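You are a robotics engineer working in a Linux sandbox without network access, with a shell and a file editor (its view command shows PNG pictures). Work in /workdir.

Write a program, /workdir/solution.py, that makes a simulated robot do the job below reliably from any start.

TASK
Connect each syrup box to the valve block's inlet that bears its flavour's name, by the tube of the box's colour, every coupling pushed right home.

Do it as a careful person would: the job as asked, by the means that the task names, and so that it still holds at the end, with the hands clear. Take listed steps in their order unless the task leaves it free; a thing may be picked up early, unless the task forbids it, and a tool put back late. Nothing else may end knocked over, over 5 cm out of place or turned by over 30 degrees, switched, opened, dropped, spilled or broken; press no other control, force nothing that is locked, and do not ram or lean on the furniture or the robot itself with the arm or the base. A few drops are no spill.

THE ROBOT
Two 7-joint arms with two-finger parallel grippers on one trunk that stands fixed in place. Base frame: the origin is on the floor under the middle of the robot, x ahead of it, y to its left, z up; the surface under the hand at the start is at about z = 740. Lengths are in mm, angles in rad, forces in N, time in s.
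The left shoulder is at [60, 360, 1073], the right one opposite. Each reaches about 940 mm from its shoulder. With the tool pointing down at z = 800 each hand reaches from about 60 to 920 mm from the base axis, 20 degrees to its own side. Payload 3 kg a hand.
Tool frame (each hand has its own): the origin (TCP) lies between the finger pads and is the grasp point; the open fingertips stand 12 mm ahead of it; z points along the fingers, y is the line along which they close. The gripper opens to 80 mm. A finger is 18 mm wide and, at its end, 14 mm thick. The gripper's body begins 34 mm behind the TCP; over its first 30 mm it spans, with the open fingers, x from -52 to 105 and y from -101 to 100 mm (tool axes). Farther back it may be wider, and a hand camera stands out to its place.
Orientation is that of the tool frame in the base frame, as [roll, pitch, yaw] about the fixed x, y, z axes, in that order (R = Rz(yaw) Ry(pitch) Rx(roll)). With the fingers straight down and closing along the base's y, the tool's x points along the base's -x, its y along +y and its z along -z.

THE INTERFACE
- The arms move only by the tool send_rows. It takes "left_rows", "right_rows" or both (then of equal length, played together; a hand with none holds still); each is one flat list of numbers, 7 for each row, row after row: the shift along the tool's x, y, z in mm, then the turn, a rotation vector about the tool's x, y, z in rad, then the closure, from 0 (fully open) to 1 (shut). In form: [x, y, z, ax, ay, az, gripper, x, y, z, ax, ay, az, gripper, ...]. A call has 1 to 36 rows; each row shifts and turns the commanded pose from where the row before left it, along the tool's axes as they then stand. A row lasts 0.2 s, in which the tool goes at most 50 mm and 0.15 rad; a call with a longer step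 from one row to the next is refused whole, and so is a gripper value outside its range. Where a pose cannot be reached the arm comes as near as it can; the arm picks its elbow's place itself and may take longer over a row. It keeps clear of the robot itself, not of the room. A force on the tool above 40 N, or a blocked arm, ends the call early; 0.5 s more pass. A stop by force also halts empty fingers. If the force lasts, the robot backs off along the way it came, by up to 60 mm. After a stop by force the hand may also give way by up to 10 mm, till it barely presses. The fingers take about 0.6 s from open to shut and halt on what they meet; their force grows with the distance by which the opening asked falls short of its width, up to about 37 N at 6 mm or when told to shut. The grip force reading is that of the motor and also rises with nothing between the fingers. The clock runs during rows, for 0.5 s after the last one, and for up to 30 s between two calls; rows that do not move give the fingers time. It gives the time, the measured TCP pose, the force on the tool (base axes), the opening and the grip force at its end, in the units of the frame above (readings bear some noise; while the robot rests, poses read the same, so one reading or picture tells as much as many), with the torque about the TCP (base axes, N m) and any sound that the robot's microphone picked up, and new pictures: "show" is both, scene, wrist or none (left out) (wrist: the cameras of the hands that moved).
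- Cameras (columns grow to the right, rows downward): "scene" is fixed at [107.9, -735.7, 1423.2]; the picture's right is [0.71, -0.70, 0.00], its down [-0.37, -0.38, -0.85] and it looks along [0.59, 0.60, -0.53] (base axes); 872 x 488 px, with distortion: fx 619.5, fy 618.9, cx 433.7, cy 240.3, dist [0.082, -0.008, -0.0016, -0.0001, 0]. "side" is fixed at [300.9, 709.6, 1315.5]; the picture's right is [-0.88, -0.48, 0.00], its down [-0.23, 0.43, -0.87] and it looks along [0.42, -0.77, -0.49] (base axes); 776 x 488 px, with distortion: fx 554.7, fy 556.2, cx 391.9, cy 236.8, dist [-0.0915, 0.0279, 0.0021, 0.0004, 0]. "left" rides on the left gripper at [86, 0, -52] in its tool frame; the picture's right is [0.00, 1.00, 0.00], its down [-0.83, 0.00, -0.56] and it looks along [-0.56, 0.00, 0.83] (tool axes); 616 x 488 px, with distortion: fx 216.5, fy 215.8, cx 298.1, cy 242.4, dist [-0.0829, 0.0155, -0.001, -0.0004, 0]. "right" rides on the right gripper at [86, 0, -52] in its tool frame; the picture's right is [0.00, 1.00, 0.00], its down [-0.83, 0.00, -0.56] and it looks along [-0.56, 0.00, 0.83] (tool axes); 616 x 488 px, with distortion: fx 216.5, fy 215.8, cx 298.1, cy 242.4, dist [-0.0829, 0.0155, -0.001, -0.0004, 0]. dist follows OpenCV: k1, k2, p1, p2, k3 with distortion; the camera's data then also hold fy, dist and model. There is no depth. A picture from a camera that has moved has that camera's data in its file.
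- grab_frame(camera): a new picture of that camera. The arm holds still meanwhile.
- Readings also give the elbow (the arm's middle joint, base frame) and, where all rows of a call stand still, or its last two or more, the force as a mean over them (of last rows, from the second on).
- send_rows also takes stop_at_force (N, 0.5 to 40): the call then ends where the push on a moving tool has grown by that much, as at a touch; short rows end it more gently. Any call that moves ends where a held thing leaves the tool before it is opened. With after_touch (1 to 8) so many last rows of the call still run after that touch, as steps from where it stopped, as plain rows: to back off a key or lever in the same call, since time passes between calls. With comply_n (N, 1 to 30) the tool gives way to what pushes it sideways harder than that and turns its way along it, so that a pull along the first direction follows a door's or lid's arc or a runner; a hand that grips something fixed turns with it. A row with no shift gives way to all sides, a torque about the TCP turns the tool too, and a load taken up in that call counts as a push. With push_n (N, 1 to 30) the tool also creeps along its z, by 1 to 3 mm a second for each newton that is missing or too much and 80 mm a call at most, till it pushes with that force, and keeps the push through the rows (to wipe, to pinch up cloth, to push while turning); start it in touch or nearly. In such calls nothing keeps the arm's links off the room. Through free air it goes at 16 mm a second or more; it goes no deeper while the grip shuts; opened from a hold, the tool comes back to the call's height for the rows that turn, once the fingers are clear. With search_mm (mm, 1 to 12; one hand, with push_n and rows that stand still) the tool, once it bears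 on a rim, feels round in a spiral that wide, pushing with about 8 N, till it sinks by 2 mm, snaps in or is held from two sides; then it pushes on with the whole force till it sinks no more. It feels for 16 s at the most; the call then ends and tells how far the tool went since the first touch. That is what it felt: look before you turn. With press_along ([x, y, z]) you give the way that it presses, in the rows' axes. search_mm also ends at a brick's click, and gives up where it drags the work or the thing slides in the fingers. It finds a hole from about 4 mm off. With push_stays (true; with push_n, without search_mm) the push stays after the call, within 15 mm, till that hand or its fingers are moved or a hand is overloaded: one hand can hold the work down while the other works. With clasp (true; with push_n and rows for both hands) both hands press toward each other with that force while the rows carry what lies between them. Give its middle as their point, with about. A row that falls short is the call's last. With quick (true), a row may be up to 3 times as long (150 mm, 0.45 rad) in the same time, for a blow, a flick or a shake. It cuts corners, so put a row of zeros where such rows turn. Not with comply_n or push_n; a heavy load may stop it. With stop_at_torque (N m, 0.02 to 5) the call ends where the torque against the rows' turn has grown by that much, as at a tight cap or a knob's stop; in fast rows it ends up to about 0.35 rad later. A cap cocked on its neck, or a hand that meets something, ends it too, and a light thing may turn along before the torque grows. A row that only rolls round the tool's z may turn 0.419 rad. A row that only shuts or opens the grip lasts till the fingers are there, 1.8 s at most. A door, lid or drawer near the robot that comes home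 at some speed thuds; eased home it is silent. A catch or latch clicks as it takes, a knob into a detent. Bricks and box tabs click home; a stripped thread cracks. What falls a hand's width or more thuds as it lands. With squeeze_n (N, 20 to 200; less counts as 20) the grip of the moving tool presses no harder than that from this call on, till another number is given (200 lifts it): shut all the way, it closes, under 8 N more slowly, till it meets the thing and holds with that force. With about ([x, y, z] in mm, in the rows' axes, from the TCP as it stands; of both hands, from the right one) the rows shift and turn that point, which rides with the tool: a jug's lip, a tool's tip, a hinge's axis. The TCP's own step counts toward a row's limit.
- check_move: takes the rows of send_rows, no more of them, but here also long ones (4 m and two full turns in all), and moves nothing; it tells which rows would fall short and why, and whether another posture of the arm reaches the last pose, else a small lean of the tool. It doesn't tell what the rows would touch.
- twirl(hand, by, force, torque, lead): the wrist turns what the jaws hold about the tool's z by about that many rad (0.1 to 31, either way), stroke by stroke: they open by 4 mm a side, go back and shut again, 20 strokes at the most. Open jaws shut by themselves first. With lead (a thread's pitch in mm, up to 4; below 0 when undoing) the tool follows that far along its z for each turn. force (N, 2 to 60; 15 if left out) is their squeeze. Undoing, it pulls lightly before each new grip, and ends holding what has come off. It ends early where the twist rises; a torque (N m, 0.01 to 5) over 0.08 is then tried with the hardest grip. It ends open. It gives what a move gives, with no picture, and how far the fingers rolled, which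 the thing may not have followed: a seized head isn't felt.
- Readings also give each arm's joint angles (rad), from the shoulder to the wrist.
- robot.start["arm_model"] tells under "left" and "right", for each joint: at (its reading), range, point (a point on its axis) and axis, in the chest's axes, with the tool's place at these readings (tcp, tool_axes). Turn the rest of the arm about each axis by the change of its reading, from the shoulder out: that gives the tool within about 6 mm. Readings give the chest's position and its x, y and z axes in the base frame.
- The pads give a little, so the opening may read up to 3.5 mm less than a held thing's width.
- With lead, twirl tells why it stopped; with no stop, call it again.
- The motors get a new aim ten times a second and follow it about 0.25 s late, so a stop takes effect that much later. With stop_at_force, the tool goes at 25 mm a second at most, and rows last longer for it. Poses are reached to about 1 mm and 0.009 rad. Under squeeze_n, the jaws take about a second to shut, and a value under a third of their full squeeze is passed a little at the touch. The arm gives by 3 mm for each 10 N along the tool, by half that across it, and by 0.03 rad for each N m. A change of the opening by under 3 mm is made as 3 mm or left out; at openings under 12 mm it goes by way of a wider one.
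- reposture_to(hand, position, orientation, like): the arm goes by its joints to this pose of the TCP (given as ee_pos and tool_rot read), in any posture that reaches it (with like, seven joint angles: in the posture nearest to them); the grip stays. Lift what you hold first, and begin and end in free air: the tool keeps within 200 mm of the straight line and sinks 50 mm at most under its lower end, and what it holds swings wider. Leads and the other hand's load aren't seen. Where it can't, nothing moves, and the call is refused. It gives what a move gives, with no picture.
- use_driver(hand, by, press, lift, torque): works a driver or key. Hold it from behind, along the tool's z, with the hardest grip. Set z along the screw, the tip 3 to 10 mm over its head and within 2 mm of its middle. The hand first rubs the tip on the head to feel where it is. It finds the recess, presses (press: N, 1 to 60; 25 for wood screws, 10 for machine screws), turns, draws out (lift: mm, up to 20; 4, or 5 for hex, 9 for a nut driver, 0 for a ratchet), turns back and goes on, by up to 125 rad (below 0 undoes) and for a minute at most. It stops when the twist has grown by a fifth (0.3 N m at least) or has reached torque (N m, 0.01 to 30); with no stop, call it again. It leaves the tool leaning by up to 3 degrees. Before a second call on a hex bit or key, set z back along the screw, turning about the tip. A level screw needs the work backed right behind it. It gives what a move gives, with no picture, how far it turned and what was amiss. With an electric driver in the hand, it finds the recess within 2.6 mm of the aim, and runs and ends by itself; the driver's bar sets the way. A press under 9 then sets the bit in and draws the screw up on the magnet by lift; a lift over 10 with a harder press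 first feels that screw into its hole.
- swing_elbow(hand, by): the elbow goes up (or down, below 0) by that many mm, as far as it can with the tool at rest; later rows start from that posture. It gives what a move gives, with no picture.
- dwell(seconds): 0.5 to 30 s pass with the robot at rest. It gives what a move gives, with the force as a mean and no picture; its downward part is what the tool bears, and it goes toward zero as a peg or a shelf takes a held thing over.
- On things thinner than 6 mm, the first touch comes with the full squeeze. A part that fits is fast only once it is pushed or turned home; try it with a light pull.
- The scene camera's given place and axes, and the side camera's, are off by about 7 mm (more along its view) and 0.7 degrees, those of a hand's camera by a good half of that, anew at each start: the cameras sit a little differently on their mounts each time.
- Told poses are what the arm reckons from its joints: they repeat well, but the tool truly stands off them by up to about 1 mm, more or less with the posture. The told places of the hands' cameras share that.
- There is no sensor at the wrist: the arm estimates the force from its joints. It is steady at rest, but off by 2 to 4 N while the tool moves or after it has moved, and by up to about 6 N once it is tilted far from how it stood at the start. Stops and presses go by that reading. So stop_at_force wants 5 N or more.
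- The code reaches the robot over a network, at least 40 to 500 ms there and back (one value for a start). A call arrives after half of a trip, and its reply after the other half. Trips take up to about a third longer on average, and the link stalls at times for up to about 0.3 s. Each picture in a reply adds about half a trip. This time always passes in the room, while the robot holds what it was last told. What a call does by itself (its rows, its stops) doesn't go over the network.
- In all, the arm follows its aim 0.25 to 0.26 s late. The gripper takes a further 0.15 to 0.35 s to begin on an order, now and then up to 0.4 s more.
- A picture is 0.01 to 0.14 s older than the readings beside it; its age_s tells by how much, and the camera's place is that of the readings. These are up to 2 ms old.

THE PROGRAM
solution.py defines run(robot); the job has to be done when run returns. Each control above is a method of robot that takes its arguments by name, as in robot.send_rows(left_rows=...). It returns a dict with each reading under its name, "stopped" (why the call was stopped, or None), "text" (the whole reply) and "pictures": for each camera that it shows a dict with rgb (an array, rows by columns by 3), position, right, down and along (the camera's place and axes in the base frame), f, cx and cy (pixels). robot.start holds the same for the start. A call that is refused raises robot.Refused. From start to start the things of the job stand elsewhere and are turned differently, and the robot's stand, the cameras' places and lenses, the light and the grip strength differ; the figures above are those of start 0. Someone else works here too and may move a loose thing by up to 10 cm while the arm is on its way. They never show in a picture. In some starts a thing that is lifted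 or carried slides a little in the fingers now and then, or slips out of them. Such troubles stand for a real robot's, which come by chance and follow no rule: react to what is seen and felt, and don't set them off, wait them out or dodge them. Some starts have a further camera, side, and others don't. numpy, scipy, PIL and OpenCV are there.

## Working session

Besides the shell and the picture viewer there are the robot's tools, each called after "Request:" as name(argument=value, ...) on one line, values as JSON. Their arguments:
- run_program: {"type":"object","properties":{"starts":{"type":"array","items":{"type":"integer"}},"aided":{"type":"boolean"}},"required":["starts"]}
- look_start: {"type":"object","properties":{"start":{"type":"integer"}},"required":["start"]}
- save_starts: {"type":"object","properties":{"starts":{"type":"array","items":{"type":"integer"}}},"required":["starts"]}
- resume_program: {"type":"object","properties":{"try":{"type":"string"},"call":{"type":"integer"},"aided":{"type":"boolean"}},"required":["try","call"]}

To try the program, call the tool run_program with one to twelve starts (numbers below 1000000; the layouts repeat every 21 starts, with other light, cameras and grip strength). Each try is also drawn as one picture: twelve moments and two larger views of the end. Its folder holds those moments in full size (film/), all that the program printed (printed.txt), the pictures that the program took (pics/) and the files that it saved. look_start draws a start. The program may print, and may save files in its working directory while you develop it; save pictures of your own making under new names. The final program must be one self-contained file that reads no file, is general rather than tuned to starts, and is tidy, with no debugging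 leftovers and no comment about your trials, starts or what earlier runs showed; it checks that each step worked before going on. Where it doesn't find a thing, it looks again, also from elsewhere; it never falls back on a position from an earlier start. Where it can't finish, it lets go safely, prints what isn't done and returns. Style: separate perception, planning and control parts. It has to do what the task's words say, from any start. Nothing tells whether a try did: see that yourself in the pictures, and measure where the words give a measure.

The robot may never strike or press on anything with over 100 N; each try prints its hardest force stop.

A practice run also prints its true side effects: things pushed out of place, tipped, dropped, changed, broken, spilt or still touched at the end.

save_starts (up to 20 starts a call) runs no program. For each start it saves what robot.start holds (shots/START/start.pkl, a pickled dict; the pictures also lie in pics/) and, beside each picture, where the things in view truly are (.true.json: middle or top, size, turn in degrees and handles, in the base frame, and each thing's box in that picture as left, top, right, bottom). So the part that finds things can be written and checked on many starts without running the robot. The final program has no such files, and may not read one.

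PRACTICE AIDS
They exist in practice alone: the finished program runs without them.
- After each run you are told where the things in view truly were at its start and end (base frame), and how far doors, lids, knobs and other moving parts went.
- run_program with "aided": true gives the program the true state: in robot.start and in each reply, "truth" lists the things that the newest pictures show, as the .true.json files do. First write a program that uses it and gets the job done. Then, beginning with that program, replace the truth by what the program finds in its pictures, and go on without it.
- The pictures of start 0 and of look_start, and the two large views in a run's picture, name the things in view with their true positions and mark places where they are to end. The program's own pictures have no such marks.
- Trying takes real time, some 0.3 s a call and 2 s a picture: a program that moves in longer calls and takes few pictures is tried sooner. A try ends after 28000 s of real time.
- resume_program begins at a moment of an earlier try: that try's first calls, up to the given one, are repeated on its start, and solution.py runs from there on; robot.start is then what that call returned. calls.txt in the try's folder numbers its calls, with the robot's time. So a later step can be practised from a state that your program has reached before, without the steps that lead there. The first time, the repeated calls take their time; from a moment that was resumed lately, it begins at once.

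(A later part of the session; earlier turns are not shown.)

```bash
cd /workdir; cat src/g_grasps.py
```

```text
# ---------------------------------------------------------------------------------------------
# Planning: how to get at a coupling
# ---------------------------------------------------------------------------------------------

PLUG_TILT = rad(30)
GRIP_BACK, GRIP_OVER = 14.0, 8.5    # the TCP behind the middle of the held body, and over its axis


@dataclass(frozen=True)
class Grip:
    opening: float
    widths: tuple       # between which the opening lies with the right thing held
    squeeze: float
    press: float        # how much deeper than planned the fingers try to go


BY_SIDES = Grip(25.0, (13.0, 17.0), 200.0, 0.0)
BY_ENDS = Grip(42.0, (26.0, 39.0), 20.0, 2.0)
BY_TUBE = Grip(17.0, (1.5, 14.0), 20.0, 1.0)


@dataclass
class Stretch:
    """Where along the row a loose coupling should lie, measured outward on one side."""
    side: int
    least: float        # from here outward it may stay
    near: float         # between near and far it is laid when it has to be moved
    far: float
    back: float = None  # if given, it is only to lie out of the way, no nearer to the robot than this

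    def holds(self, coupling):
        return self.side * coupling.centre[1] > self.least and coupling.centre[0] > (self.back or 0) - 15


@dataclass
class Sight:
    """A coupling from close by, with what lies round it."""
    coupling: Coupling
    views: list
    others: list

    def crowded(self, scene, points, strict=False):
        colours = [colour for colour in range(len(scene.palette)) if colour != self.coupling.colour]
        return occupied(self.views, points, colours, strict)

    def overhung(self, scene, points):
        """Whether a tube that is plugged in passes over points on the table."""
        colours = [tube.colour for tube in scene.looped if tube.colour != self.coupling.colour]
        column = points + np.arange(0.0, 56.0, 4.0)[:, None, None] * UP
        return bool(colours) and occupied(self.views, column, colours, strict=True).sum() > 5

    def gap_to_couplings(self, points):
        """How far points are, seen from above, from the sides of the other couplings."""
        axes = np.array([other.at(np.arange(-19.0, 30.0, 6.0)) for other in self.others]).reshape(-1, 3)
        return np.linalg.norm(points[..., None, :2] - axes[:, :2], axis=-1).min(-1, initial=1e3) - BODY_RADIUS


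def plug_grasp(coupling):
    """The grasp by the body's sides from which a coupling can be pushed home."""
    axes = tool_axes(coupling.heading, PLUG_TILT + coupling.pitch)
    return coupling.at(-GRIP_BACK) + GRIP_OVER * np.cross(coupling.axis, across(coupling.heading)), axes


def end_grasp(coupling, turn, tilt=0.0, reach=0.0):
    """A grasp by the body's two end faces, the fingertips lying over the nose and the relief.

    It needs no room beside the coupling. The hand's heading is the coupling's plus turn, about a
    right angle. With reach, the middle of the fingertips stays that far short of the coupling.
    """
    axes = Rotation.from_rotvec(-coupling.pitch * across(coupling.heading)).as_matrix()
    axes = axes @ tool_axes(coupling.heading + turn, tilt)
    return coupling.centre + axes @ np.array([reach, 0.0, -17.0]), axes


def end_grasps(scene, coupling):
    """The end grasps that have room, as (turn, tilt, reach), the plainest first."""
    rated = []
    for square, skew, (tilt, reach) in product((-90, 90), (0, -7, 7, -14, 14, -21, 21),
                                               ((0, 0), (10, 0), (20, 0), (26, 3), (30, 5), (33, 7))):
        grasp = rad(square + skew), rad(tilt), float(reach)
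        heading = abs(wrap(coupling.heading + grasp[0]))
        if (heading < rad(115) and reach + BODY / 2 * abs(np.sin(rad(skew))) < 9
                and scene.room(end_grasp(coupling, *grasp)) > (2.0 if reach else 5.0)):
            rated.append((2.5 * abs(skew) + tilt + 3 * reach + 12 * heading, grasp))
    return [grasp for _, grasp in sorted(rated)]


def footprint(coupling, ahead, aside, height=0.0, step=2.5):
    """Points round a coupling: a span along it, a span to its left, a height over its axis."""
    local = block_of_points(ahead, aside, (height, height), step)[::2]
    return coupling.centre + local @ np.array([level(coupling.heading), across(coupling.heading), UP])


def under_fingers(coupling, height=0.0):
    reach = BY_SIDES.opening / 2 + 15
    return np.concatenate([footprint(coupling, (-24, 8), aside, height) for aside in ((-reach, -9), (9, reach))])


def under_camera(coupling, height=0.0):
    return footprint(coupling, (-135, -90), (-32, 32), height, 4.0)


def pinned(scene, sight):
    """Whether a coupling lies under a plugged tube, so that to lift it would be to pull at that tube."""
    return sight.overhung(scene, footprint(sight.coupling, (-38, 38), (-10, 10)))


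def hindrance(scene, sight, fussy):
    """What keeps the hand from grasping a coupling to plug it; None if nothing does."""
    coupling = sight.coupling
    if coupling.pitch > rad(3):
        return "its nose points up"
    if scene.room(plug_grasp(coupling)) < 3:
        return "it is too near the row"
    if (sight.crowded(scene, under_fingers(coupling, -4.5)).sum() > 3
            or any(sight.crowded(scene, under_fingers(coupling, height), strict=True).sum() > 5 for height in (6, 14, 24))
            or sight.gap_to_couplings(under_fingers(coupling)).min() < 0 or pinned(scene, sight)):
        return "there is no room for the fingers"
    if fussy and any(sight.crowded(scene, under_camera(coupling, height), strict=True).sum() > 5 for height in (20, 28, 36)):
        return "there is no room for the camera"
    return None


def entanglement(scene, tube, centre):
    """How much a tube would lie on or against other loose ones, with one end carried to a place."""
    if tube.course is None:
        return 0.0
    tail = tube.course[np.abs(np.linalg.norm(tube.course - centre, axis=1) - END_TO_END).argmin()]
    lie, cost = np.linspace(centre, tail, 55), 0.0
    for other in scene.loose:
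        apart = lie[:, 0] - np.interp(lie[:, 1], other.course[:, 1], other.course[:, 0], np.nan, np.nan)
        if other is not tube:
            cost += np.nansum(np.maximum(20 - np.abs(apart), 0)) / 4 + 40 * ((apart > 0).any() and (apart < 0).any())
    return cost


def free_places(scene, sight, stretch, tried):
    """Where in a stretch to lay a coupling so that it can be grasped to plug, the best first.

    With each place comes whether tubes next to it have to be pushed aside.
    """
    start, side = sight.coupling, stretch.side
    nose = side if side * np.sin(start.heading) > -0.5 else -side
    middle = side * np.clip(side * start.centre[1], stretch.near, stretch.far)
    grid = scene.plan_grid((middle - 300, middle + 300), TUBE_RADIUS, 3.0)
    aloft = np.any([sight.crowded(scene, grid + height * UP, strict=True) for height in range(18, 54, 6)], axis=0)
    to_tubes, to_loops = (3.0 * ndimage.distance_transform_edt(~taken) if taken.any() else np.full(taken.shape, 1e3)
                          for taken in (sight.crowded(scene, grid), aloft))
    to_couplings = sight.gap_to_couplings(grid)

    def gap(distances, points):
        index = np.clip(np.rint((points[:, :2] - grid[0, 0, :2]) / 3).astype(int), 0, np.array(distances.shape) - 1)
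        return distances[index[:, 0], index[:, 1]].min()

    rated = []
    for centre in grid[::2, ::5].reshape(-1, 3) + (8.0 - TUBE_RADIUS) * UP:
        shift, inside = centre - start.centre, scene.inside_edges(centre)
        if (inside < 50 or not (stretch.back or 0) < centre[0] < scene.face_x - 60
                or not stretch.near < side * centre[1] < stretch.far):
            continue
        slant = np.clip(shift[0] / 700, -0.15, 0.15)
        place = Coupling(start.colour, centre, nose * (np.pi / 2 - slant))
        body, fingers = footprint(place, (-22, 28), (-8, 8), step=4), footprint(place, (-26, 14), (-28, 28), step=4)
        camera, spare = under_camera(place), np.inf if stretch.back else gap(to_tubes, fingers)
        trail = centre - np.outer(np.arange(0.0, max(np.linalg.norm(shift) - 40, 1), 3.0), unit(shift + 1e-6))
        cost = (0.5 * abs(shift[0]) + max(0.6 * nose * shift[1], -1.2 * nose * shift[1]) + 1.5 * max(85 - inside, 0)
                + 2 * max(12 - spare, 0) + (spare < 6) * (15 + 6 * max(80 - inside, 0))
                + 25 * max(7 - gap(to_tubes, body), 0) + 60 * (gap(to_tubes, trail) < 2)
                + entanglement(scene, scene.tubes[start.colour], centre)
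                + 80 * sum(np.linalg.norm(centre - earlier) < 35 for earlier in tried))
        if not stretch.back:
            cost += (1.5 * max(6 - gap(to_couplings, fingers), 0) + 15 * (gap(to_couplings, camera) < 0)
                     + 100 * (gap(to_loops, fingers) < 6) + 100 * (gap(to_loops, camera) < 6))
        rated.append((cost, len(rated), place, spare < 6))
    return ((place, tight) for _, _, place, tight in sorted(rated)
            if (stretch.back or scene.room(plug_grasp(place)) > 9) and scene.room(end_grasp(place, -nose * np.pi / 2)) > 9)


def resting_pose(scene, y, nose, height=8.0):
    """The pose for laying down a coupling held to be plugged, with its tube straight along the row."""
    y = np.clip(y, scene.edges[-1] + 70, scene.edges[1] - 70)
    place = Coupling(0, np.array([scene.face_x - 120, y, scene.table_z + height]), nose * np.pi / 2)
    return backed_off(scene, plug_grasp(place))


def tube_grasp(spot, turn, tilt):
    """A grasp across the tube at a spot on it, with the fingertips just past its underside."""
    axes = tool_axes(spot.heading + turn, tilt)
    return spot.centre - 2.5 * UP - axes @ np.array([9.0 * np.sign(tilt), 0.0, 12.0]), axes


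def tube_grasps(scene, sight, avoid):
    """Ways to take a coupling's tube, as (spot, turn, tilt), the nearest to the coupling first."""
    coupling, rated = sight.coupling, []
    grid = scene.plan_grid(coupling.centre[1] + np.array([-240, 240]), TUBE_RADIUS)
    for spot in tube_spots(sight.views, coupling.colour, grid):
        away = np.linalg.norm(coupling.centre - spot.centre)
        if (away < 42 or scene.inside_edges(spot.centre) < 5
                or sight.overhung(scene, footprint(spot, (-18, 18), (-23, 23), step=4))):
            continue
        if (coupling.centre - spot.centre) @ spot.axis < 0:
            spot.heading = wrap(spot.heading + np.pi)
        beside = np.concatenate([footprint(spot, (-10, 10), aside) for aside in ((-23, -5), (5, 23))])
        for turn, tilt in product((0.0, np.pi), rad([0, 14, 26])):
            heading = abs(wrap(spot.heading + turn))
            if heading < rad(125) and scene.room(tube_grasp(spot, turn, tilt)) > 4:
                cost = (away + 15 * heading + 40 * tilt + 60 * (sight.crowded(scene, beside, strict=True).sum() > 2)
                        + 150 * (sight.gap_to_couplings(beside).min() < 0)
                        + 150 * sum(np.linalg.norm(spot.centre - earlier) < 25 for earlier in avoid))
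                rated.append((cost, len(rated), spot, turn, tilt))
    return [grasp[2:] for grasp in sorted(rated)]


def free_run(scene, sight, spot):
    """How far fingers that hold a tube at a spot can push it ahead before they meet a plugged tube."""
    for ahead in range(20, 130, 10):
        if sight.overhung(scene, footprint(spot, (ahead, ahead + 10), (-20, 20))):
            break
    return ahead - 15.0


def plug_pose(port, tip, axes, depth):
    """The tool's pose that has the held coupling's tip at a depth in a port."""
    return port.centre + depth * port.way_in - axes @ tip, axes


def plug_axes(scene, port, tip):
    """The tool's axes for plugging a port, rolled about the coupling so that the hand has room; the best first."""
    rated = []
    for roll in range(-42, 43, 6):
        axes = Rotation.from_rotvec(rad(roll) * port.way_in).as_matrix() @ tool_axes(port.heading, PLUG_TILT)
        points = plug_pose(port, tip, axes, NOSE)[0] + HAND @ axes.T
        room = min(scene.clearance(points).min(), points[:, 2].min() - scene.table_z)
        rated.append((abs(roll) + 8 * max(4 - room, 0), roll, axes))
    print("   rolls", [(round(cost), roll) for cost, roll, _ in sorted(rated)[:3]])  #D
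    return [axes for _, _, axes in sorted(rated)]
```

```bash
cd /workdir; cat src/h_arm.py src/i_eyes.py
```

```text
# ---------------------------------------------------------------------------------------------
# Control: one arm
# ---------------------------------------------------------------------------------------------

class Mishap(Exception):
    """A step did not work; the job looks again and goes on from what it finds."""


class Arm:
    def __init__(self, robot, hand, mounts):
        self.robot, self.hand, self.mounts = robot, hand, mounts
        self.side, self.reply, self.closure = SIDE[hand], robot.start, 1.0
        self.grip = None            # the kind of grip with which the fingers hold something
        self.tip = None             # the held coupling's tip in the tool frame
        self.way_down = None        # the pose in which what is held can be let go
        self.heard_snap = False

    def reading(self, name):
        return np.asarray(self.reply[f"{self.hand}_{name}"], float)

    @property
    def pose(self):
        return self.reading("ee_pos"), Rotation.from_euler("xyz", self.reading("tool_rot")).as_matrix()

    @property
    def force(self):
        return self.reading("ft_force")

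    @property
    def width(self):
        return float(self.reading("gripper_width"))

    def is_at(self, pose, distance, angle):
        return np.linalg.norm(self.pose[0] - pose[0]) < distance and np.allclose(self.pose[1], pose[1], atol=angle)

    def rows(self, way, step, turn):
        rows, here = [], self.pose
        for goal in way:
            if np.linalg.norm(goal[0] - here[0]) < 0.01 and np.allclose(goal[1], here[1], atol=1e-4):
                continue
            for pose in between(here, goal, step, turn):
                rows.append([*here[1].T @ (pose[0] - here[0]),
                             *Rotation.from_matrix(here[1].T @ pose[1]).as_rotvec(), self.closure])
                here = pose
        return rows

    def send(self, rows, show="none", **options):
        """Plays rows, in as many calls as they need. Gives why they were stopped, or None."""
        for first in range(0, len(rows), 36):
            flat = [float(value) for row in rows[first:first + 36] for value in row]
            self.reply = self.robot.send_rows(**{f"{self.hand}_rows": flat}, **options,
                                              show=show if first + 36 >= len(rows) else "none")
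            self.heard_snap |= "snap" in self.reply["text"]
            if self.reply["stopped"]:
                break
        return self.reply["stopped"]

    def still(self, count):
        return [[0.0] * 6 + [self.closure]] * count

    def move(self, way, step=40.0, turn=0.12, rest=0, **options):
        return self.send(self.rows(way, step, turn) + self.still(rest) or self.still(1), **options)

    def travel(self, way, step=40.0, turn=0.12, **options):
        """A move through free air, which has to end where it should with what it holds."""
        stopped = self.move(way, step, turn, **options)
        self.check_hold()
        if stopped:
            raise Mishap(f"the {self.hand} arm was stopped: {stopped}")
        if np.linalg.norm(self.pose[0] - way[-1][0]) > 25:
            raise Mishap(f"the {self.hand} arm fell short")

    def check_hold(self):
        if self.grip and self.width < 0.7 * self.grip.widths[0]:
            self.grip = None
            raise Mishap("the tube slipped out of the fingers")

    def ease(self, goal):
        """A slow move that ends where the hand or what it holds meets something. Tells whether it got there."""
        stopped = not self.is_at(goal, 1.5, 0.015) and self.move([goal], 10.0, 0.05, stop_at_force=10.0)
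        self.check_hold()
        return not stopped

    def draw(self, goal):
        """A slow move that drags a tube. Where the tube catches, it eases off and tries from aside."""
        for aside in ([-20, 0, 15], [-20, 0, 25], [45, 0, -10], [-45, 0, 20]):
            back = unit(self.pose[0] - goal[0] + 1e-6)
            if self.ease(goal):
                return
            print("  the tube caught", self.pose[0].round(), self.force)  #D
            self.ease(shifted(self.pose, 25 * back))
            self.ease(shifted(self.pose, aside))
        raise Mishap("the tube is caught on something")

    def settle(self, pose, tolerance=0.4):
        for _ in range(3):
            if not self.is_at(pose, tolerance, 0.004):
                self.travel([pose], rest=1)

    def reaches(self, way):
        rows = self.rows(way, 2000.0, 1.5)
        reply = self.robot.check_move(**{f"{self.hand}_rows": [float(value) for row in rows for value in row]})
        return "short" not in reply["text"]

    def straighten(self):
        """Brings the arm back to a posture like that of the start, with the tool where it is."""
        like = self.robot.start[f"{self.hand}_joint angles"]
        try:
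            self.reply = self.robot.reposture_to(hand=self.hand, like=[float(angle) for angle in like],
                                                 position=self.reading("ee_pos").tolist(),
                                                 orientation=self.reading("tool_rot").tolist())
        except self.robot.Refused as refusal:
            print(f"the {self.hand} arm keeps its posture: {refusal}")

    @property
    def twist(self):
        """How far the upper arm is rolled away from the plain posture with the elbow on top."""
        return abs(self.reading("joint angles")[2])

    def set_opening(self, opening, **options):
        self.closure = 1 - opening / 80
        return self.send(self.still(1), **options)

    def view(self):
        picture = self.reply["pictures"].get(self.hand) or self.robot.grab_frame(camera=self.hand)["pictures"][self.hand]
        return View(picture, self.hand, self.mounts, self.width)

    def look(self, way, step=45.0):
        self.travel(way, step, 0.14, rest=1, show="wrist")
        return self.view()

# ---------------------------------------------------------------------------------------------
# Control: moving about and looking
# ---------------------------------------------------------------------------------------------

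class Crew:
    """Both arms, and what they have seen. One arm works at a time while the other is parked."""

    def __init__(self, robot):
        self.robot, self.mounts = robot, {hand: np.zeros(6) for hand in SIDE}
        self.arms = {side: Arm(robot, hand, self.mounts) for hand, side in SIDE.items()}
        self.scene = None

    def way_to(self, arm, pose, height=95.0):
        return route(self.scene, arm.pose, pose, height) if self.scene else [raised(arm.pose, pose[0][2]), pose]

    def park(self, arm):
        pose = np.array([500.0, arm.side * 480.0, ROUGH_TABLE_Z + 340]), tool_axes(0.0, 0.0)
        if np.linalg.norm(arm.pose[0] - pose[0]) > 15:
            arm.travel(self.way_to(arm, pose, 230.0), 48.0, 0.14)
        if arm.twist > 0.45:
            arm.straighten()

    def call_on(self, side):
        self.park(self.arms[-side])
        return self.arms[side]

    def look(self, arm, pose):
        return tint(arm.look(self.way_to(arm, pose)), self.scene.palette, self.scene.table_z)

    def look_on(self, arm, pose):
        return self.look(arm, backed_off(self.scene, pose))

    def survey(self):
        """Finds the boxes, the inlets and which belongs to which, and calibrates the hands' cameras."""
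        port_z, views = ROUGH_TABLE_Z + PORT_HEIGHT, []
        for side in (-1, 1):
            arm = self.call_on(side)
            views += [arm.look([pose]) for pose in first_looks(side)]
        for offset in ((0, 0, 0), (-25, 30, 15), (-50, -30, -10)):
            ports = find_ports(views, port_z)
            for side in (1, -1):
                arm = self.call_on(side)
                poses = survey_looks(ports, side) if ports else first_looks(side)
                views += [arm.look([shifted(pose, offset)]) for pose in poses]
            self.scene = read_scene(views, port_z, self.mounts)
            if self.scene:
                return self.note_ends([tint(view, self.scene.palette, self.scene.table_z) for view in views])
        raise Mishap("the boxes and their inlets were not made out")

    def note_ends(self, views):
        """Notes the loose couplings. One too many means that a port has lost its own."""
        for tube in self.scene.tubes:
            ends = loose_couplings(self.scene, views, tube.colour, self.scene.edges[:0:-1])
            for port in (tube.box, tube.inlet):
                if port.plugged and len(ends) > len(tube.open_ports):
                    port.plugged = shows_coupling(views, port, tube.colour)
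            tube.ends = ends[:len(tube.open_ports)]

    def scan(self):
        """Looks the whole table over for loose couplings and for boxes that have been moved."""
        views, x, z = [], self.scene.face_x, self.scene.table_z
        for side in (1, -1):
            arm = self.call_on(side)
            for i, y in enumerate(side * np.linspace(self.scene.brink(side) - 70, -30, 5)):
                views.append(self.look_on(arm, look_pose([x - 190 - 90 * (i % 2), y, z + 210], [x - 150, y, z])))
        self.note_ends(views)
        for tube in self.scene.tubes:
            if not tube.box.plugged and has_moved(views, tube.box):
                arm = self.call_on(tube.side)
                found = place_box(self.scene, [self.look_on(arm, pose) for pose in box_looks(tube.box.centre)], tube)
                print("   box looked for", tube.colour, found, tube.box)  #D

    def inspect(self, arm, end):
        """A close look at the coupling that was at or near a place; None if there is none."""
        if arm.twist > 0.7:
            self.park(arm)
        for _ in range(2):
            poses = close_looks(self.scene, end.centre)
            poses = poses if arm.pose[0][1] > end.centre[1] else poses[::-1]
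            views = [self.look_on(arm, pose) for pose in poses]
            span = end.centre[1] + np.array([-230, 230])
            found = loose_couplings(self.scene, views, end.colour, span)
            if not found:
                return None
            coupling = min(found, key=lambda other: np.linalg.norm(other.centre - end.centre))
            if abs(coupling.centre[1] - end.centre[1]) < 70:
                break
            end = coupling
        grid = self.scene.plan_grid(span, 8.0)
        others = [other for colour in range(len(self.scene.palette))
                  for other in spot_couplings(views, colour, grid, self.scene.clearance(grid) > 0)
                  if np.linalg.norm(other.centre - coupling.centre) > 12 or colour != coupling.colour]
        return Sight(coupling, views, others)
```

```bash
cd /workdir; cat src/j_hands.py src/k_job.py devtail.py
```

```text
# ---------------------------------------------------------------------------------------------
# Control: handling couplings
# ---------------------------------------------------------------------------------------------

GIVE = 0.28     # how far the arm yields, in mm for each N
TWIST = rad(2.2) * np.array([1, 1, -1, -1, -1, -1, 1, 1])


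class Fitter(Crew):
    def spy(self, *args):  #D
        pass  #D
  #D
    def take(self, arm, pose, grip):
        """Goes down to a pose and shuts the fingers. Tells whether they hold a thing of the expected width."""
        arm.closure = 1 - grip.opening / 80
        above = shifted(pose, 22 * UP)
        arm.travel(self.way_to(arm, above, 0.0 if np.linalg.norm(arm.pose[0] - pose[0]) < 80 else 95.0), 30.0, rest=1)
        arm.settle(above, 0.8)
        arm.move([shifted(pose, -grip.press * UP)], 4.0, stop_at_force=12.0, rest=1)
        miss = (arm.pose[0] - pose[0]).round(1), arm.force  #D
        shut = arm.pose[0][2] < pose[0][2] + 2.8 and not arm.set_opening(0.0, squeeze_n=grip.squeeze)
        print("   grip", *miss, arm.width)  #D
        if not (shut and grip.widths[0] < arm.width < grip.widths[1]):
            self.let_go(arm, grip.opening)
            return False
        arm.grip, arm.way_down = grip, pose
        return True

    def take_to_plug(self, arm, coupling):
        if not self.take(arm, plug_grasp(coupling), BY_SIDES):
            return False
        arm.tip = (coupling.at(BODY / 2 + NOSE) - arm.pose[0]) @ arm.pose[1] * [1, 0, 1]
        return True

    def last_look(self, arm, sight, pose, grip):
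        """The coupling as measured with one more look from just above a pose."""
        arm.closure = 1 - grip.opening / 80
        view = self.look(arm, shifted(pose, 65 * UP))
        coupling = fit_coupling(sight.views + [view], sight.coupling)
        alone = coupling and fit_coupling([view, view], coupling)
        if not alone or alone.misfit > 0.25 or np.linalg.norm(coupling.centre - sight.coupling.centre) > 5:
            raise Mishap("the coupling is no longer where it was")
        return rested(self.scene, coupling)

    def let_go(self, arm, opening, retreat=30 * UP):
        arm.grip = None
        arm.set_opening(opening)
        arm.move([shifted(arm.pose, retreat)], 8.0, stop_at_force=12.0)

    def lower(self, arm, pose, height=90.0):
        """Carries what is held over the other tubes to a place on the table. Tells if it got down there."""
        for point in self.way_to(arm, raised(pose, self.scene.table_z + height), height):
            arm.draw(point)
        arm.move([shifted(pose, 0.5 * UP)], 5.0, stop_at_force=8.0)
        arm.check_hold()
        return arm.pose[0][2] < pose[0][2] + 3

    def move_by_ends(self, arm, sight, place, tight):
        """Moves a coupling by its end faces, pushing tubes aside with it where the place is tight."""
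        for turn, tilt, reach in end_grasps(self.scene, sight.coupling)[:12]:
            pose = end_grasp(sight.coupling, turn, tilt, reach)
            goal = end_grasp(place, np.sign(turn) * np.pi / 2, min(tilt, rad(15)), reach)
            if turn * place.heading < 0 and arm.reaches(self.way_to(arm, pose) + [goal]):
                break
        else:
            return False
        print(f"  moving it to {place.centre[:2].round()} {tight} by {np.degrees([turn, tilt]).round()}")  #D
        coupling = self.last_look(arm, sight, pose, BY_ENDS)
        if not self.take(arm, end_grasp(coupling, turn, tilt, reach), BY_ENDS):
            return False
        in_lane = abs(place.centre[0] - coupling.centre[0]) < 0.25 * abs(place.centre[1] - coupling.centre[1])
        if self.lower(arm, goal, 50.0 if in_lane and not self.scene.looped else 90.0) and tight:
            for aside in (27, -27, 0):
                arm.ease(shifted(goal, aside * across(place.heading) + UP))
        self.let_go(arm, BY_ENDS.opening)
        return True

    def move_by_tube(self, arm, sight, place, tried):
        """Moves a coupling by the tube behind it: roughly to a place or, with no place, a little way ahead."""
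        for spot, turn, tilt in tube_grasps(self.scene, sight, tried)[:12]:
            if place:
                target = Coupling(spot.colour, place.at(-np.linalg.norm(sight.coupling.centre - spot.centre)), place.heading)
            else:
                run = free_run(self.scene, sight, spot)
                target = Coupling(spot.colour, spot.at(run), spot.heading)
                if run < 40:
                    continue
            pose, goal = tube_grasp(spot, turn, tilt), tube_grasp(target, turn, tilt)
            goal = shifted(goal, 3 * UP - max(8 - self.scene.room(goal), 0) * level(0.0))
            if arm.reaches(self.way_to(arm, pose) + [goal]):
                break
        else:
            return False
        print(f"  hauling it to {target.centre[:2].round()} from {spot.centre.round(1)} {np.degrees([spot.heading, turn, tilt]).round()} {bool(place)}")  #D
        tried.append(spot.centre)
        if not self.take(arm, pose, BY_TUBE):
            return False
        if place:
            self.lower(arm, goal)
        else:
            arm.ease(shifted(pose, 3 * UP))
            arm.ease(goal)
        self.let_go(arm, BY_TUBE.opening)
        return True

    def fetch(self, arm, tube, end, stretch, take=True):
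        """Brings a loose end into a stretch and, with take, grasps it there to plug it. Tells whether it was moved."""
        tried, fumbled = [], False
        for attempt in range(8):
            sight = self.inspect(arm, end)
            if sight is None:
                raise Mishap("the coupling is not where it was expected")
            end = tube.note(end, sight.coupling)
            trouble = "the fingers missed it" if fumbled else hindrance(self.scene, sight, fussy=attempt < 2)
            print(f"  coupling {tube.colour} at {end.centre.round(1)}, heading {np.degrees(end.heading):.0f} pitch {np.degrees(end.pitch):.0f}: {trouble}")  #D
            if stretch.holds(end) and not take:
                return attempt > 0
            if stretch.holds(end) and not trouble and arm.reaches(self.way_to(arm, plug_grasp(end))):
                end = tube.note(end, self.last_look(arm, sight, plug_grasp(end), BY_SIDES))
                if self.take_to_plug(arm, end):
                    return attempt > 0
                fumbled = True
                continue
            if pinned(self.scene, sight):
                self.move_by_tube(arm, sight, None, tried)
                continue
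            if stretch.near - stretch.side * end.centre[1] > 120:
                ahead = np.array([self.scene.face_x - 130, stretch.side * stretch.near, self.scene.table_z])
                sight.views += [self.look_on(arm, pose) for pose in close_looks(self.scene, ahead)[::-2 * stretch.side]]
            place, tight = next(free_places(self.scene, sight, stretch, tried), (None, False))
            if place is None:
                raise Mishap("there is no place to lay the coupling")
            if self.move_by_ends(arm, sight, place, tight):
                tried.append(place.centre)
                end, fumbled = tube.note(end, place), False
            elif self.move_by_tube(arm, sight, place, tried):
                end, fumbled = tube.note(end, place), False
        raise Mishap("the coupling could not be freed")

    def lift_out(self, arm, side, y):
        """Draws the held tube out along its lane from under all else, till it hangs free."""
        lane, outward = max(arm.pose[0][0], self.scene.edges[0] + 70), tool_axes(side * np.pi / 2, PLUG_TILT)
        for x, height in ((lane, 110), (lane, 260), (self.scene.face_x - 90, 600)):
            for pose in self.way_to(arm, backed_off(self.scene, (np.array([x, y, self.scene.table_z + height]), outward)), 0.0):
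                arm.draw(pose)

    def lay_out(self, arm, side, port, lane):
        """Turns the hanging tube about, sets its end down to one side of a port, and lays it taut toward the port."""
        foot = side * min(side * port.centre[1] + 480, self.scene.brink(side) - 70)
        lane, inward = np.clip(lane, self.scene.face_x - 150, self.scene.face_x - 125), tool_axes(-side * np.pi / 2, PLUG_TILT)
        arc = [backed_off(self.scene, (np.array([lane, foot - side * short, self.scene.table_z + height]), inward))
               for short, height in ((100, 600), (150, 470), (330, 370), (450, 220), (470, 135))]
        arm.travel([(arc[0][0] + [60, 0, 0], tool_axes(0.0, PLUG_TILT)), arc[0]], 15.0, 0.06, rest=8)
        self.spy(arm)  #D
        arm.travel(arc[1:], 16.0)
        self.spy(arm)  #D
        arm.way_down = resting_pose(self.scene, arc[-1][0][1] - side * 30, -side, 45.0)

    def locate(self, arm, port):
        """Measures a port again, from where the held tube does not hide it."""
        axes = tool_axes(port.heading, PLUG_TILT)
        nearer = np.sign((arm.pose[0] - port.centre) @ across(port.heading)) or arm.side
        views = []
        for offset in np.array([80, 125, 45, -80]) * nearer:
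            pose = backed_off(self.scene, (port.centre - 95 * port.way_in + offset * across(port.heading) + 70 * UP, axes))
            if arm.side * pose[0][1] > -165:
                views.append(arm.look(self.way_to(arm, pose, 120.0), 25.0))
                pairs = sightings(views, port)
                if pairs:
                    centre = at_height(*pairs[0], port.centre)
                    print(f"  port off by {(centre - port.centre).round(1)}")  #D
                    if len(pairs) > 1:
                        port.centre = triangulate(pairs, port.centre)[0]
                    if len(pairs) > 1 or np.linalg.norm(centre - port.centre) < 2.5:
                        return
        raise Mishap("the port is not where it was")

    def push_home(self, arm, port, axes, search):
        """Feels the held coupling into a port and pushes. Tells whether it snapped in; if not, it is drawn back."""
        def pose(depth):
            return plug_pose(port, arm.tip, axes, depth)

        def depth():
            return float((arm.pose[0] - pose(0)[0]) @ port.way_in)

        def press(push, twist=()):
            """Steers the force toward a straight push; twisting to and fro takes the friction out of it."""
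            to_tool = arm.pose[1].T
            rows = [[*to_tool @ (GIVE * (arm.force - unloaded + push * port.way_in)), 0, 0, 0, 1.0]]
            rows += [[0, 0, 0, *to_tool @ (angle * port.way_in), 1.0] for angle in twist]
            arm.send(rows + arm.still(2), about=arm.tip.tolist())
            arm.check_hold()
            log.append(f"{depth():.1f}/{(arm.force - unloaded) @ port.way_in:.0f}{'!' * ('snap' in arm.reply['text'])}")  #D

        arm.travel(self.way_to(arm, shifted(pose(-50), 25 * UP), 0.0) + [pose(-30)], 20.0, 0.08, rest=1)
        unloaded, arm.heard_snap = arm.force, False
        if not arm.move([pose(-8)], 5.0, stop_at_force=10.0, rest=1):
            arm.settle(pose(-8))
            unloaded = arm.force
        arm.send(arm.still(3), push_n=8.0, search_mm=search, press_along=(axes.T @ port.way_in).tolist())
        log = [f"found {depth():.1f} off {(arm.pose[0] - pose(depth())[0]).round(1)}"]  #D
        sag = pose(0)[0][2] - arm.pose[0][2]
        if depth() > 2 and abs(sag) > 2.5 and not arm.heard_snap:
            arm.move([shifted(arm.pose, sag * UP)], 1.5, stop_at_force=15.0, rest=1)
        for _ in range(3):
            if 2 < depth() < 9 and not arm.heard_snap:
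                press(9.0, TWIST)
        found = depth()
        for push in (13, 15, 16, 17, 18, 19, 20, 21, 22):
            if found > 7 and depth() < min(found + 8, NOSE + 7) and not arm.heard_snap:
                press(push, TWIST)
        if arm.heard_snap:
            press(10.0)
            press(0.0)
        else:
            arm.travel([shifted(arm.pose, -(depth() + 30) * port.way_in)], 4.0)
        print('   ', *log, arm.heard_snap)  #D
        return arm.heard_snap

    def plug(self, arm, port):
        for search in (6.0, 11.0):
            if port.on_box or search > 6:
                self.locate(arm, port)
            axes = next((axes for axes in plug_axes(self.scene, port, arm.tip)[:8]
                         if arm.reaches([plug_pose(port, arm.tip, axes, depth) for depth in (-30, NOSE + 12)])), None)
            if axes is None:
                raise Mishap("the port is out of reach")
            if self.push_home(arm, port, axes, search):
                port.plugged = True
                return self.let_go(arm, BY_SIDES.opening, -50 * axes[:, 2])
        raise Mishap("the coupling did not snap into the port")

    def unplug(self, arm, tube, port):
        if not self.take_to_plug(arm, Coupling(tube.colour, port.centre - BODY / 2 * port.way_in, port.heading)):
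            raise Mishap("the plugged coupling could not be grasped")
        port.plugged = False
        arm.way_down = resting_pose(self.scene, tube.side * self.scene.brink(tube.side), tube.side)
        arm.travel([shifted(arm.pose, -45 * port.way_in)], 4.0)

    def stand_down(self, arm):
        """Puts down what a hand holds, opens it, and takes it up out of the tubes."""
        try:
            if arm.grip:
                self.lower(arm, arm.way_down, 110.0)
        except Mishap as mishap:
            print(f"While putting a tube down: {mishap}.")
            if arm.grip:
                arm.ease((np.array([*arm.pose[0][:2], self.scene.table_z + 50]), arm.pose[1]))
        if arm.grip or arm.pose[0][2] < self.scene.table_z + 200:
            self.let_go(arm, BY_ENDS.opening if arm.grip is BY_ENDS else BY_SIDES.opening + 5, 70 * UP)

# ---------------------------------------------------------------------------------------------
# The job
# ---------------------------------------------------------------------------------------------

class Job(Fitter):
    def order(self):
        """First the tube whose inlet is farthest from the arm on its box's side, then from the block outward."""
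        first = min(self.scene.tubes, key=lambda tube: tube.side * tube.inlet.centre[1])
        return sorted(self.scene.tubes, key=lambda tube: (tube is not first, abs(tube.box.centre - self.scene.middle)[1]))

    def earlier(self, tube):
        return self.order()[:self.order().index(tube)]

    def stretch(self, side, tubes, least, near, far=np.inf):
        """The stretch that begins so far out from where the loops of some tubes hang."""
        loops = max((side * port.centre[1] for tube in tubes for port in (tube.box, tube.inlet)), default=-np.inf)
        far = min(far, self.scene.brink(side) - 50)
        return Stretch(side, min(loops + least, far - 70), min(loops + near, far - 40), far)

    def keep_in_reach(self, tubes):
        """Draws tubes far out along their lanes, off each other and clear of where the loops will hang.

        The tube nearest to an edge goes first. As one may drag another, those of the other side are seen to again.
        """
        tubes = [tube for tube in tubes if tube.ends and len(tube.open_ports) == 2]
        waiting = sorted(tubes, key=lambda tube: min(self.scene.inside_edges(end.centre) for end in tube.ends))
        for _ in range(3 * len(tubes)):
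            if waiting:
                tube = waiting.pop(0)
                stretch = Stretch(tube.side, *(self.scene.brink(tube.side) - np.array([170, 95, 60])))
                if self.fetch(self.call_on(tube.side), tube, tube.outer_end, stretch, take=False):
                    waiting += [other for other in tubes if other.side != tube.side and other not in waiting]

    def expect_tail(self, tube, port, side):
        centre = np.array([self.scene.face_x - 140, port.centre[1] + side * 430, self.scene.table_z + 8])
        tube.ends = [Coupling(tube.colour, centre, side * np.pi / 2)]

    def lead_to_inlet(self, arm, tube):
        """Draws the held tube out from under the loops, lays it over them, and plugs it into its inlet."""
        side, (lane, y, _) = tube.side, arm.pose[0]
        self.lift_out(arm, side, side * max(side * y, self.stretch(side, self.scene.looped, 100, 200).near))
        self.lay_out(arm, side, tube.inlet, lane)
        self.plug(arm, tube.inlet)
        self.spy(arm)  #D
        self.expect_tail(tube, tube.inlet, side)

    def plug_first(self, tube):
        """The first tube goes straight to its box, a later one to its inlet."""
        arm, side = self.call_on(tube.side), tube.side
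        self.fetch(arm, tube, tube.outer_end, self.stretch(side, self.scene.looped, 100, 160))
        arm.way_down = resting_pose(self.scene, side * max(side * arm.pose[0][1], side * tube.box.centre[1] + 40), side)
        arm.travel([shifted(arm.pose, 30 * UP)], 10.0)
        if self.earlier(tube):
            self.lead_to_inlet(arm, tube)
        else:
            self.plug(arm, tube.box)
            self.expect_tail(tube, tube.box, -side)

    def plug_second(self, tube):
        port, anchor, side = (tube.box, tube.inlet, tube.side) if tube.inlet.plugged else (tube.inlet, tube.box, -tube.side)
        arm, far = self.call_on(side), side * anchor.centre[1] + 470
        looped = [other for other in self.scene.tubes if not other.open_ports]
        self.fetch(arm, tube, tube.ends[0], self.stretch(side, looped, -np.inf, 100, far))
        arm.way_down = resting_pose(self.scene, side * (far - 20), side)
        arm.travel([shifted(arm.pose, 30 * UP)], 10.0)
        self.plug(arm, port)
        tube.ends = []

    def connect(self, tube):
        """Takes a tube on from the state it is in. One whose loose end is off the table is laid out anew."""
        if len(tube.open_ports) == 2:
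            if not tube.ends:
                raise Mishap("no loose end of the tube is in sight")
            later = self.order()[len(self.earlier(tube)) + 1:]
            self.keep_in_reach([other for other in later if other.side == tube.side or not self.earlier(tube)])
            self.save()  #D
            self.plug_first(tube)
            self.save()  #D
        elif not tube.ends or self.scene.inside_edges(tube.ends[0].centre) < 0:
            arm = self.call_on(tube.side)
            self.unplug(arm, tube, tube.box if tube.box.plugged else tube.inlet)
            self.lead_to_inlet(arm, tube)
        self.plug_second(tube)
        self.save()  #D

    def save(self):  #D
        pass  #D
  #D
    def work(self):
        """Connects tube after tube. After a mishap, and at the end, it looks at how all things stand."""
        tries, unsure, checked = {tube: 0 for tube in self.scene.tubes}, False, False
        for _ in range(8 * len(tries)):
            tube = next((tube for tube in self.order() if tube.open_ports and tries[tube] < 6), None)
            try:
                if unsure:
                    for arm in self.arms.values():
                        self.stand_down(arm)
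                if unsure or (tube is None and not checked):
                    self.scan()
                    unsure, checked = False, True
                elif tube:
                    print("== tube", tube.colour)  #D
                    tries[tube], checked = tries[tube] + 1, False
                    self.connect(tube)
                else:
                    return
            except (Mishap, self.robot.Refused) as mishap:
                print(f"MISHAP {mishap}")
                unsure = True

    def finish(self):
        """Takes the hands away, and tells what is not done."""
        for arm in self.arms.values():
            try:
                if self.scene:
                    self.stand_down(arm)
                self.park(arm)
            except (Mishap, self.robot.Refused) as mishap:
                print(f"The {arm.hand} arm is not parked: {mishap}.")
        if self.scene is None:
            print("Not done: no tube is connected.")
        for tube in self.scene.tubes if self.scene else []:
            for port in tube.open_ports:
                print(f"Not done: the tube of box {tube.colour + 1} from the left is not in its {'box' if port.on_box else 'inlet'}.")


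def run(robot):
    job = Job(robot)
    try:
        job.survey()
        job.work()
    except (Mishap, robot.Refused) as mishap:
        print(f"Giving up: {mishap}.")
    finally:
        job.finish()


import sys,types,pickle,builtins
np.set_printoptions(precision=1,suppress=True,linewidth=200)
class Spy:
    def __init__(s,robot,n=0): s._r=robot; s.n=n; s.start=robot.start; s.t=robot.start['time']; s.Refused=robot.Refused
    def __getattr__(s,k):
        f=getattr(s._r,k)
        def g(*a,**kw):
            s.n+=1; r=f(*a,**kw)
            if r.get('pictures'): open('shots.txt','a').write(f'{s.n}\n'*len(r['pictures']))
            if 'time' in r and k!='check_move': s.t=r['time']
            if r.get('stopped') and not kw.get('stop_at_force') and not kw.get('search_mm'): print('   STOP',r['stopped'][:110])
            if 'thud' in r.get('text',''): print('   THUD')
            return r
        return g
def begin(robot,state=None):
    m=types.ModuleType('lib'); sys.modules['lib']=m
    for c in (Port,Coupling,Tube,Scene,Grip): c.__module__='lib'; setattr(m,c.__name__,c)
    st=pickle.load(open(state,'rb')) if state else dict(n=0)
    spy=Spy(robot,st['n']); job=Job(spy)
    if state:
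        job.mounts.update(st['mounts']); job.scene=st['scene']
        for k,a in job.arms.items(): a.closure=st['arms'][k]['closure']
    log=open('log.txt','a')
    def pr(*a,**k):
        builtins.print(f'[{spy.n} {spy.t:.0f}s]',*a,flush=True,file=log,**k)
        if a and str(a[0]).startswith(('MISHAP','Not done','Giving','While','The ')): builtins.print(f'[{spy.n}]',str(a[0])[:90])
    begin.__globals__['print']=pr
    def peek(arm):
        r=robot.grab_frame(camera='scene'); spy.n+=1; open('shots.txt','a').write(f'{spy.n}\n')
        pr('    peek',arm.pose[0].round(),' '.join(t['name'][0]+'%d,%d,%d'%(t['centre'][0],t['centre'][1],t['centre'][2]-740) for t in r.get('truth',[]) if 'coupling' in t['name'] and not (abs(t['centre'][2]-792)<3 and t['centre'][0]>740)))
    if PEEK: job.spy=peek
    def save():
        pickle.dump(dict(n=spy.n,mounts=job.mounts,scene=job.scene,arms={k:dict(closure=a.closure) for k,a in job.arms.items()}),open(f'state{spy.n}.pkl','wb')); pr('saved')
    job.save=save
    return spy,job
def run(robot):
    spy,job=begin(robot,STATE)
    try:
        if not STATE:
            job.survey(); job.save()
            print(job.scene.middle,np.array(job.scene.edges),[len(t.ends) for t in job.scene.tubes])
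        job.work()
    finally:
        job.finish()
PEEK=True
STATE=None
```

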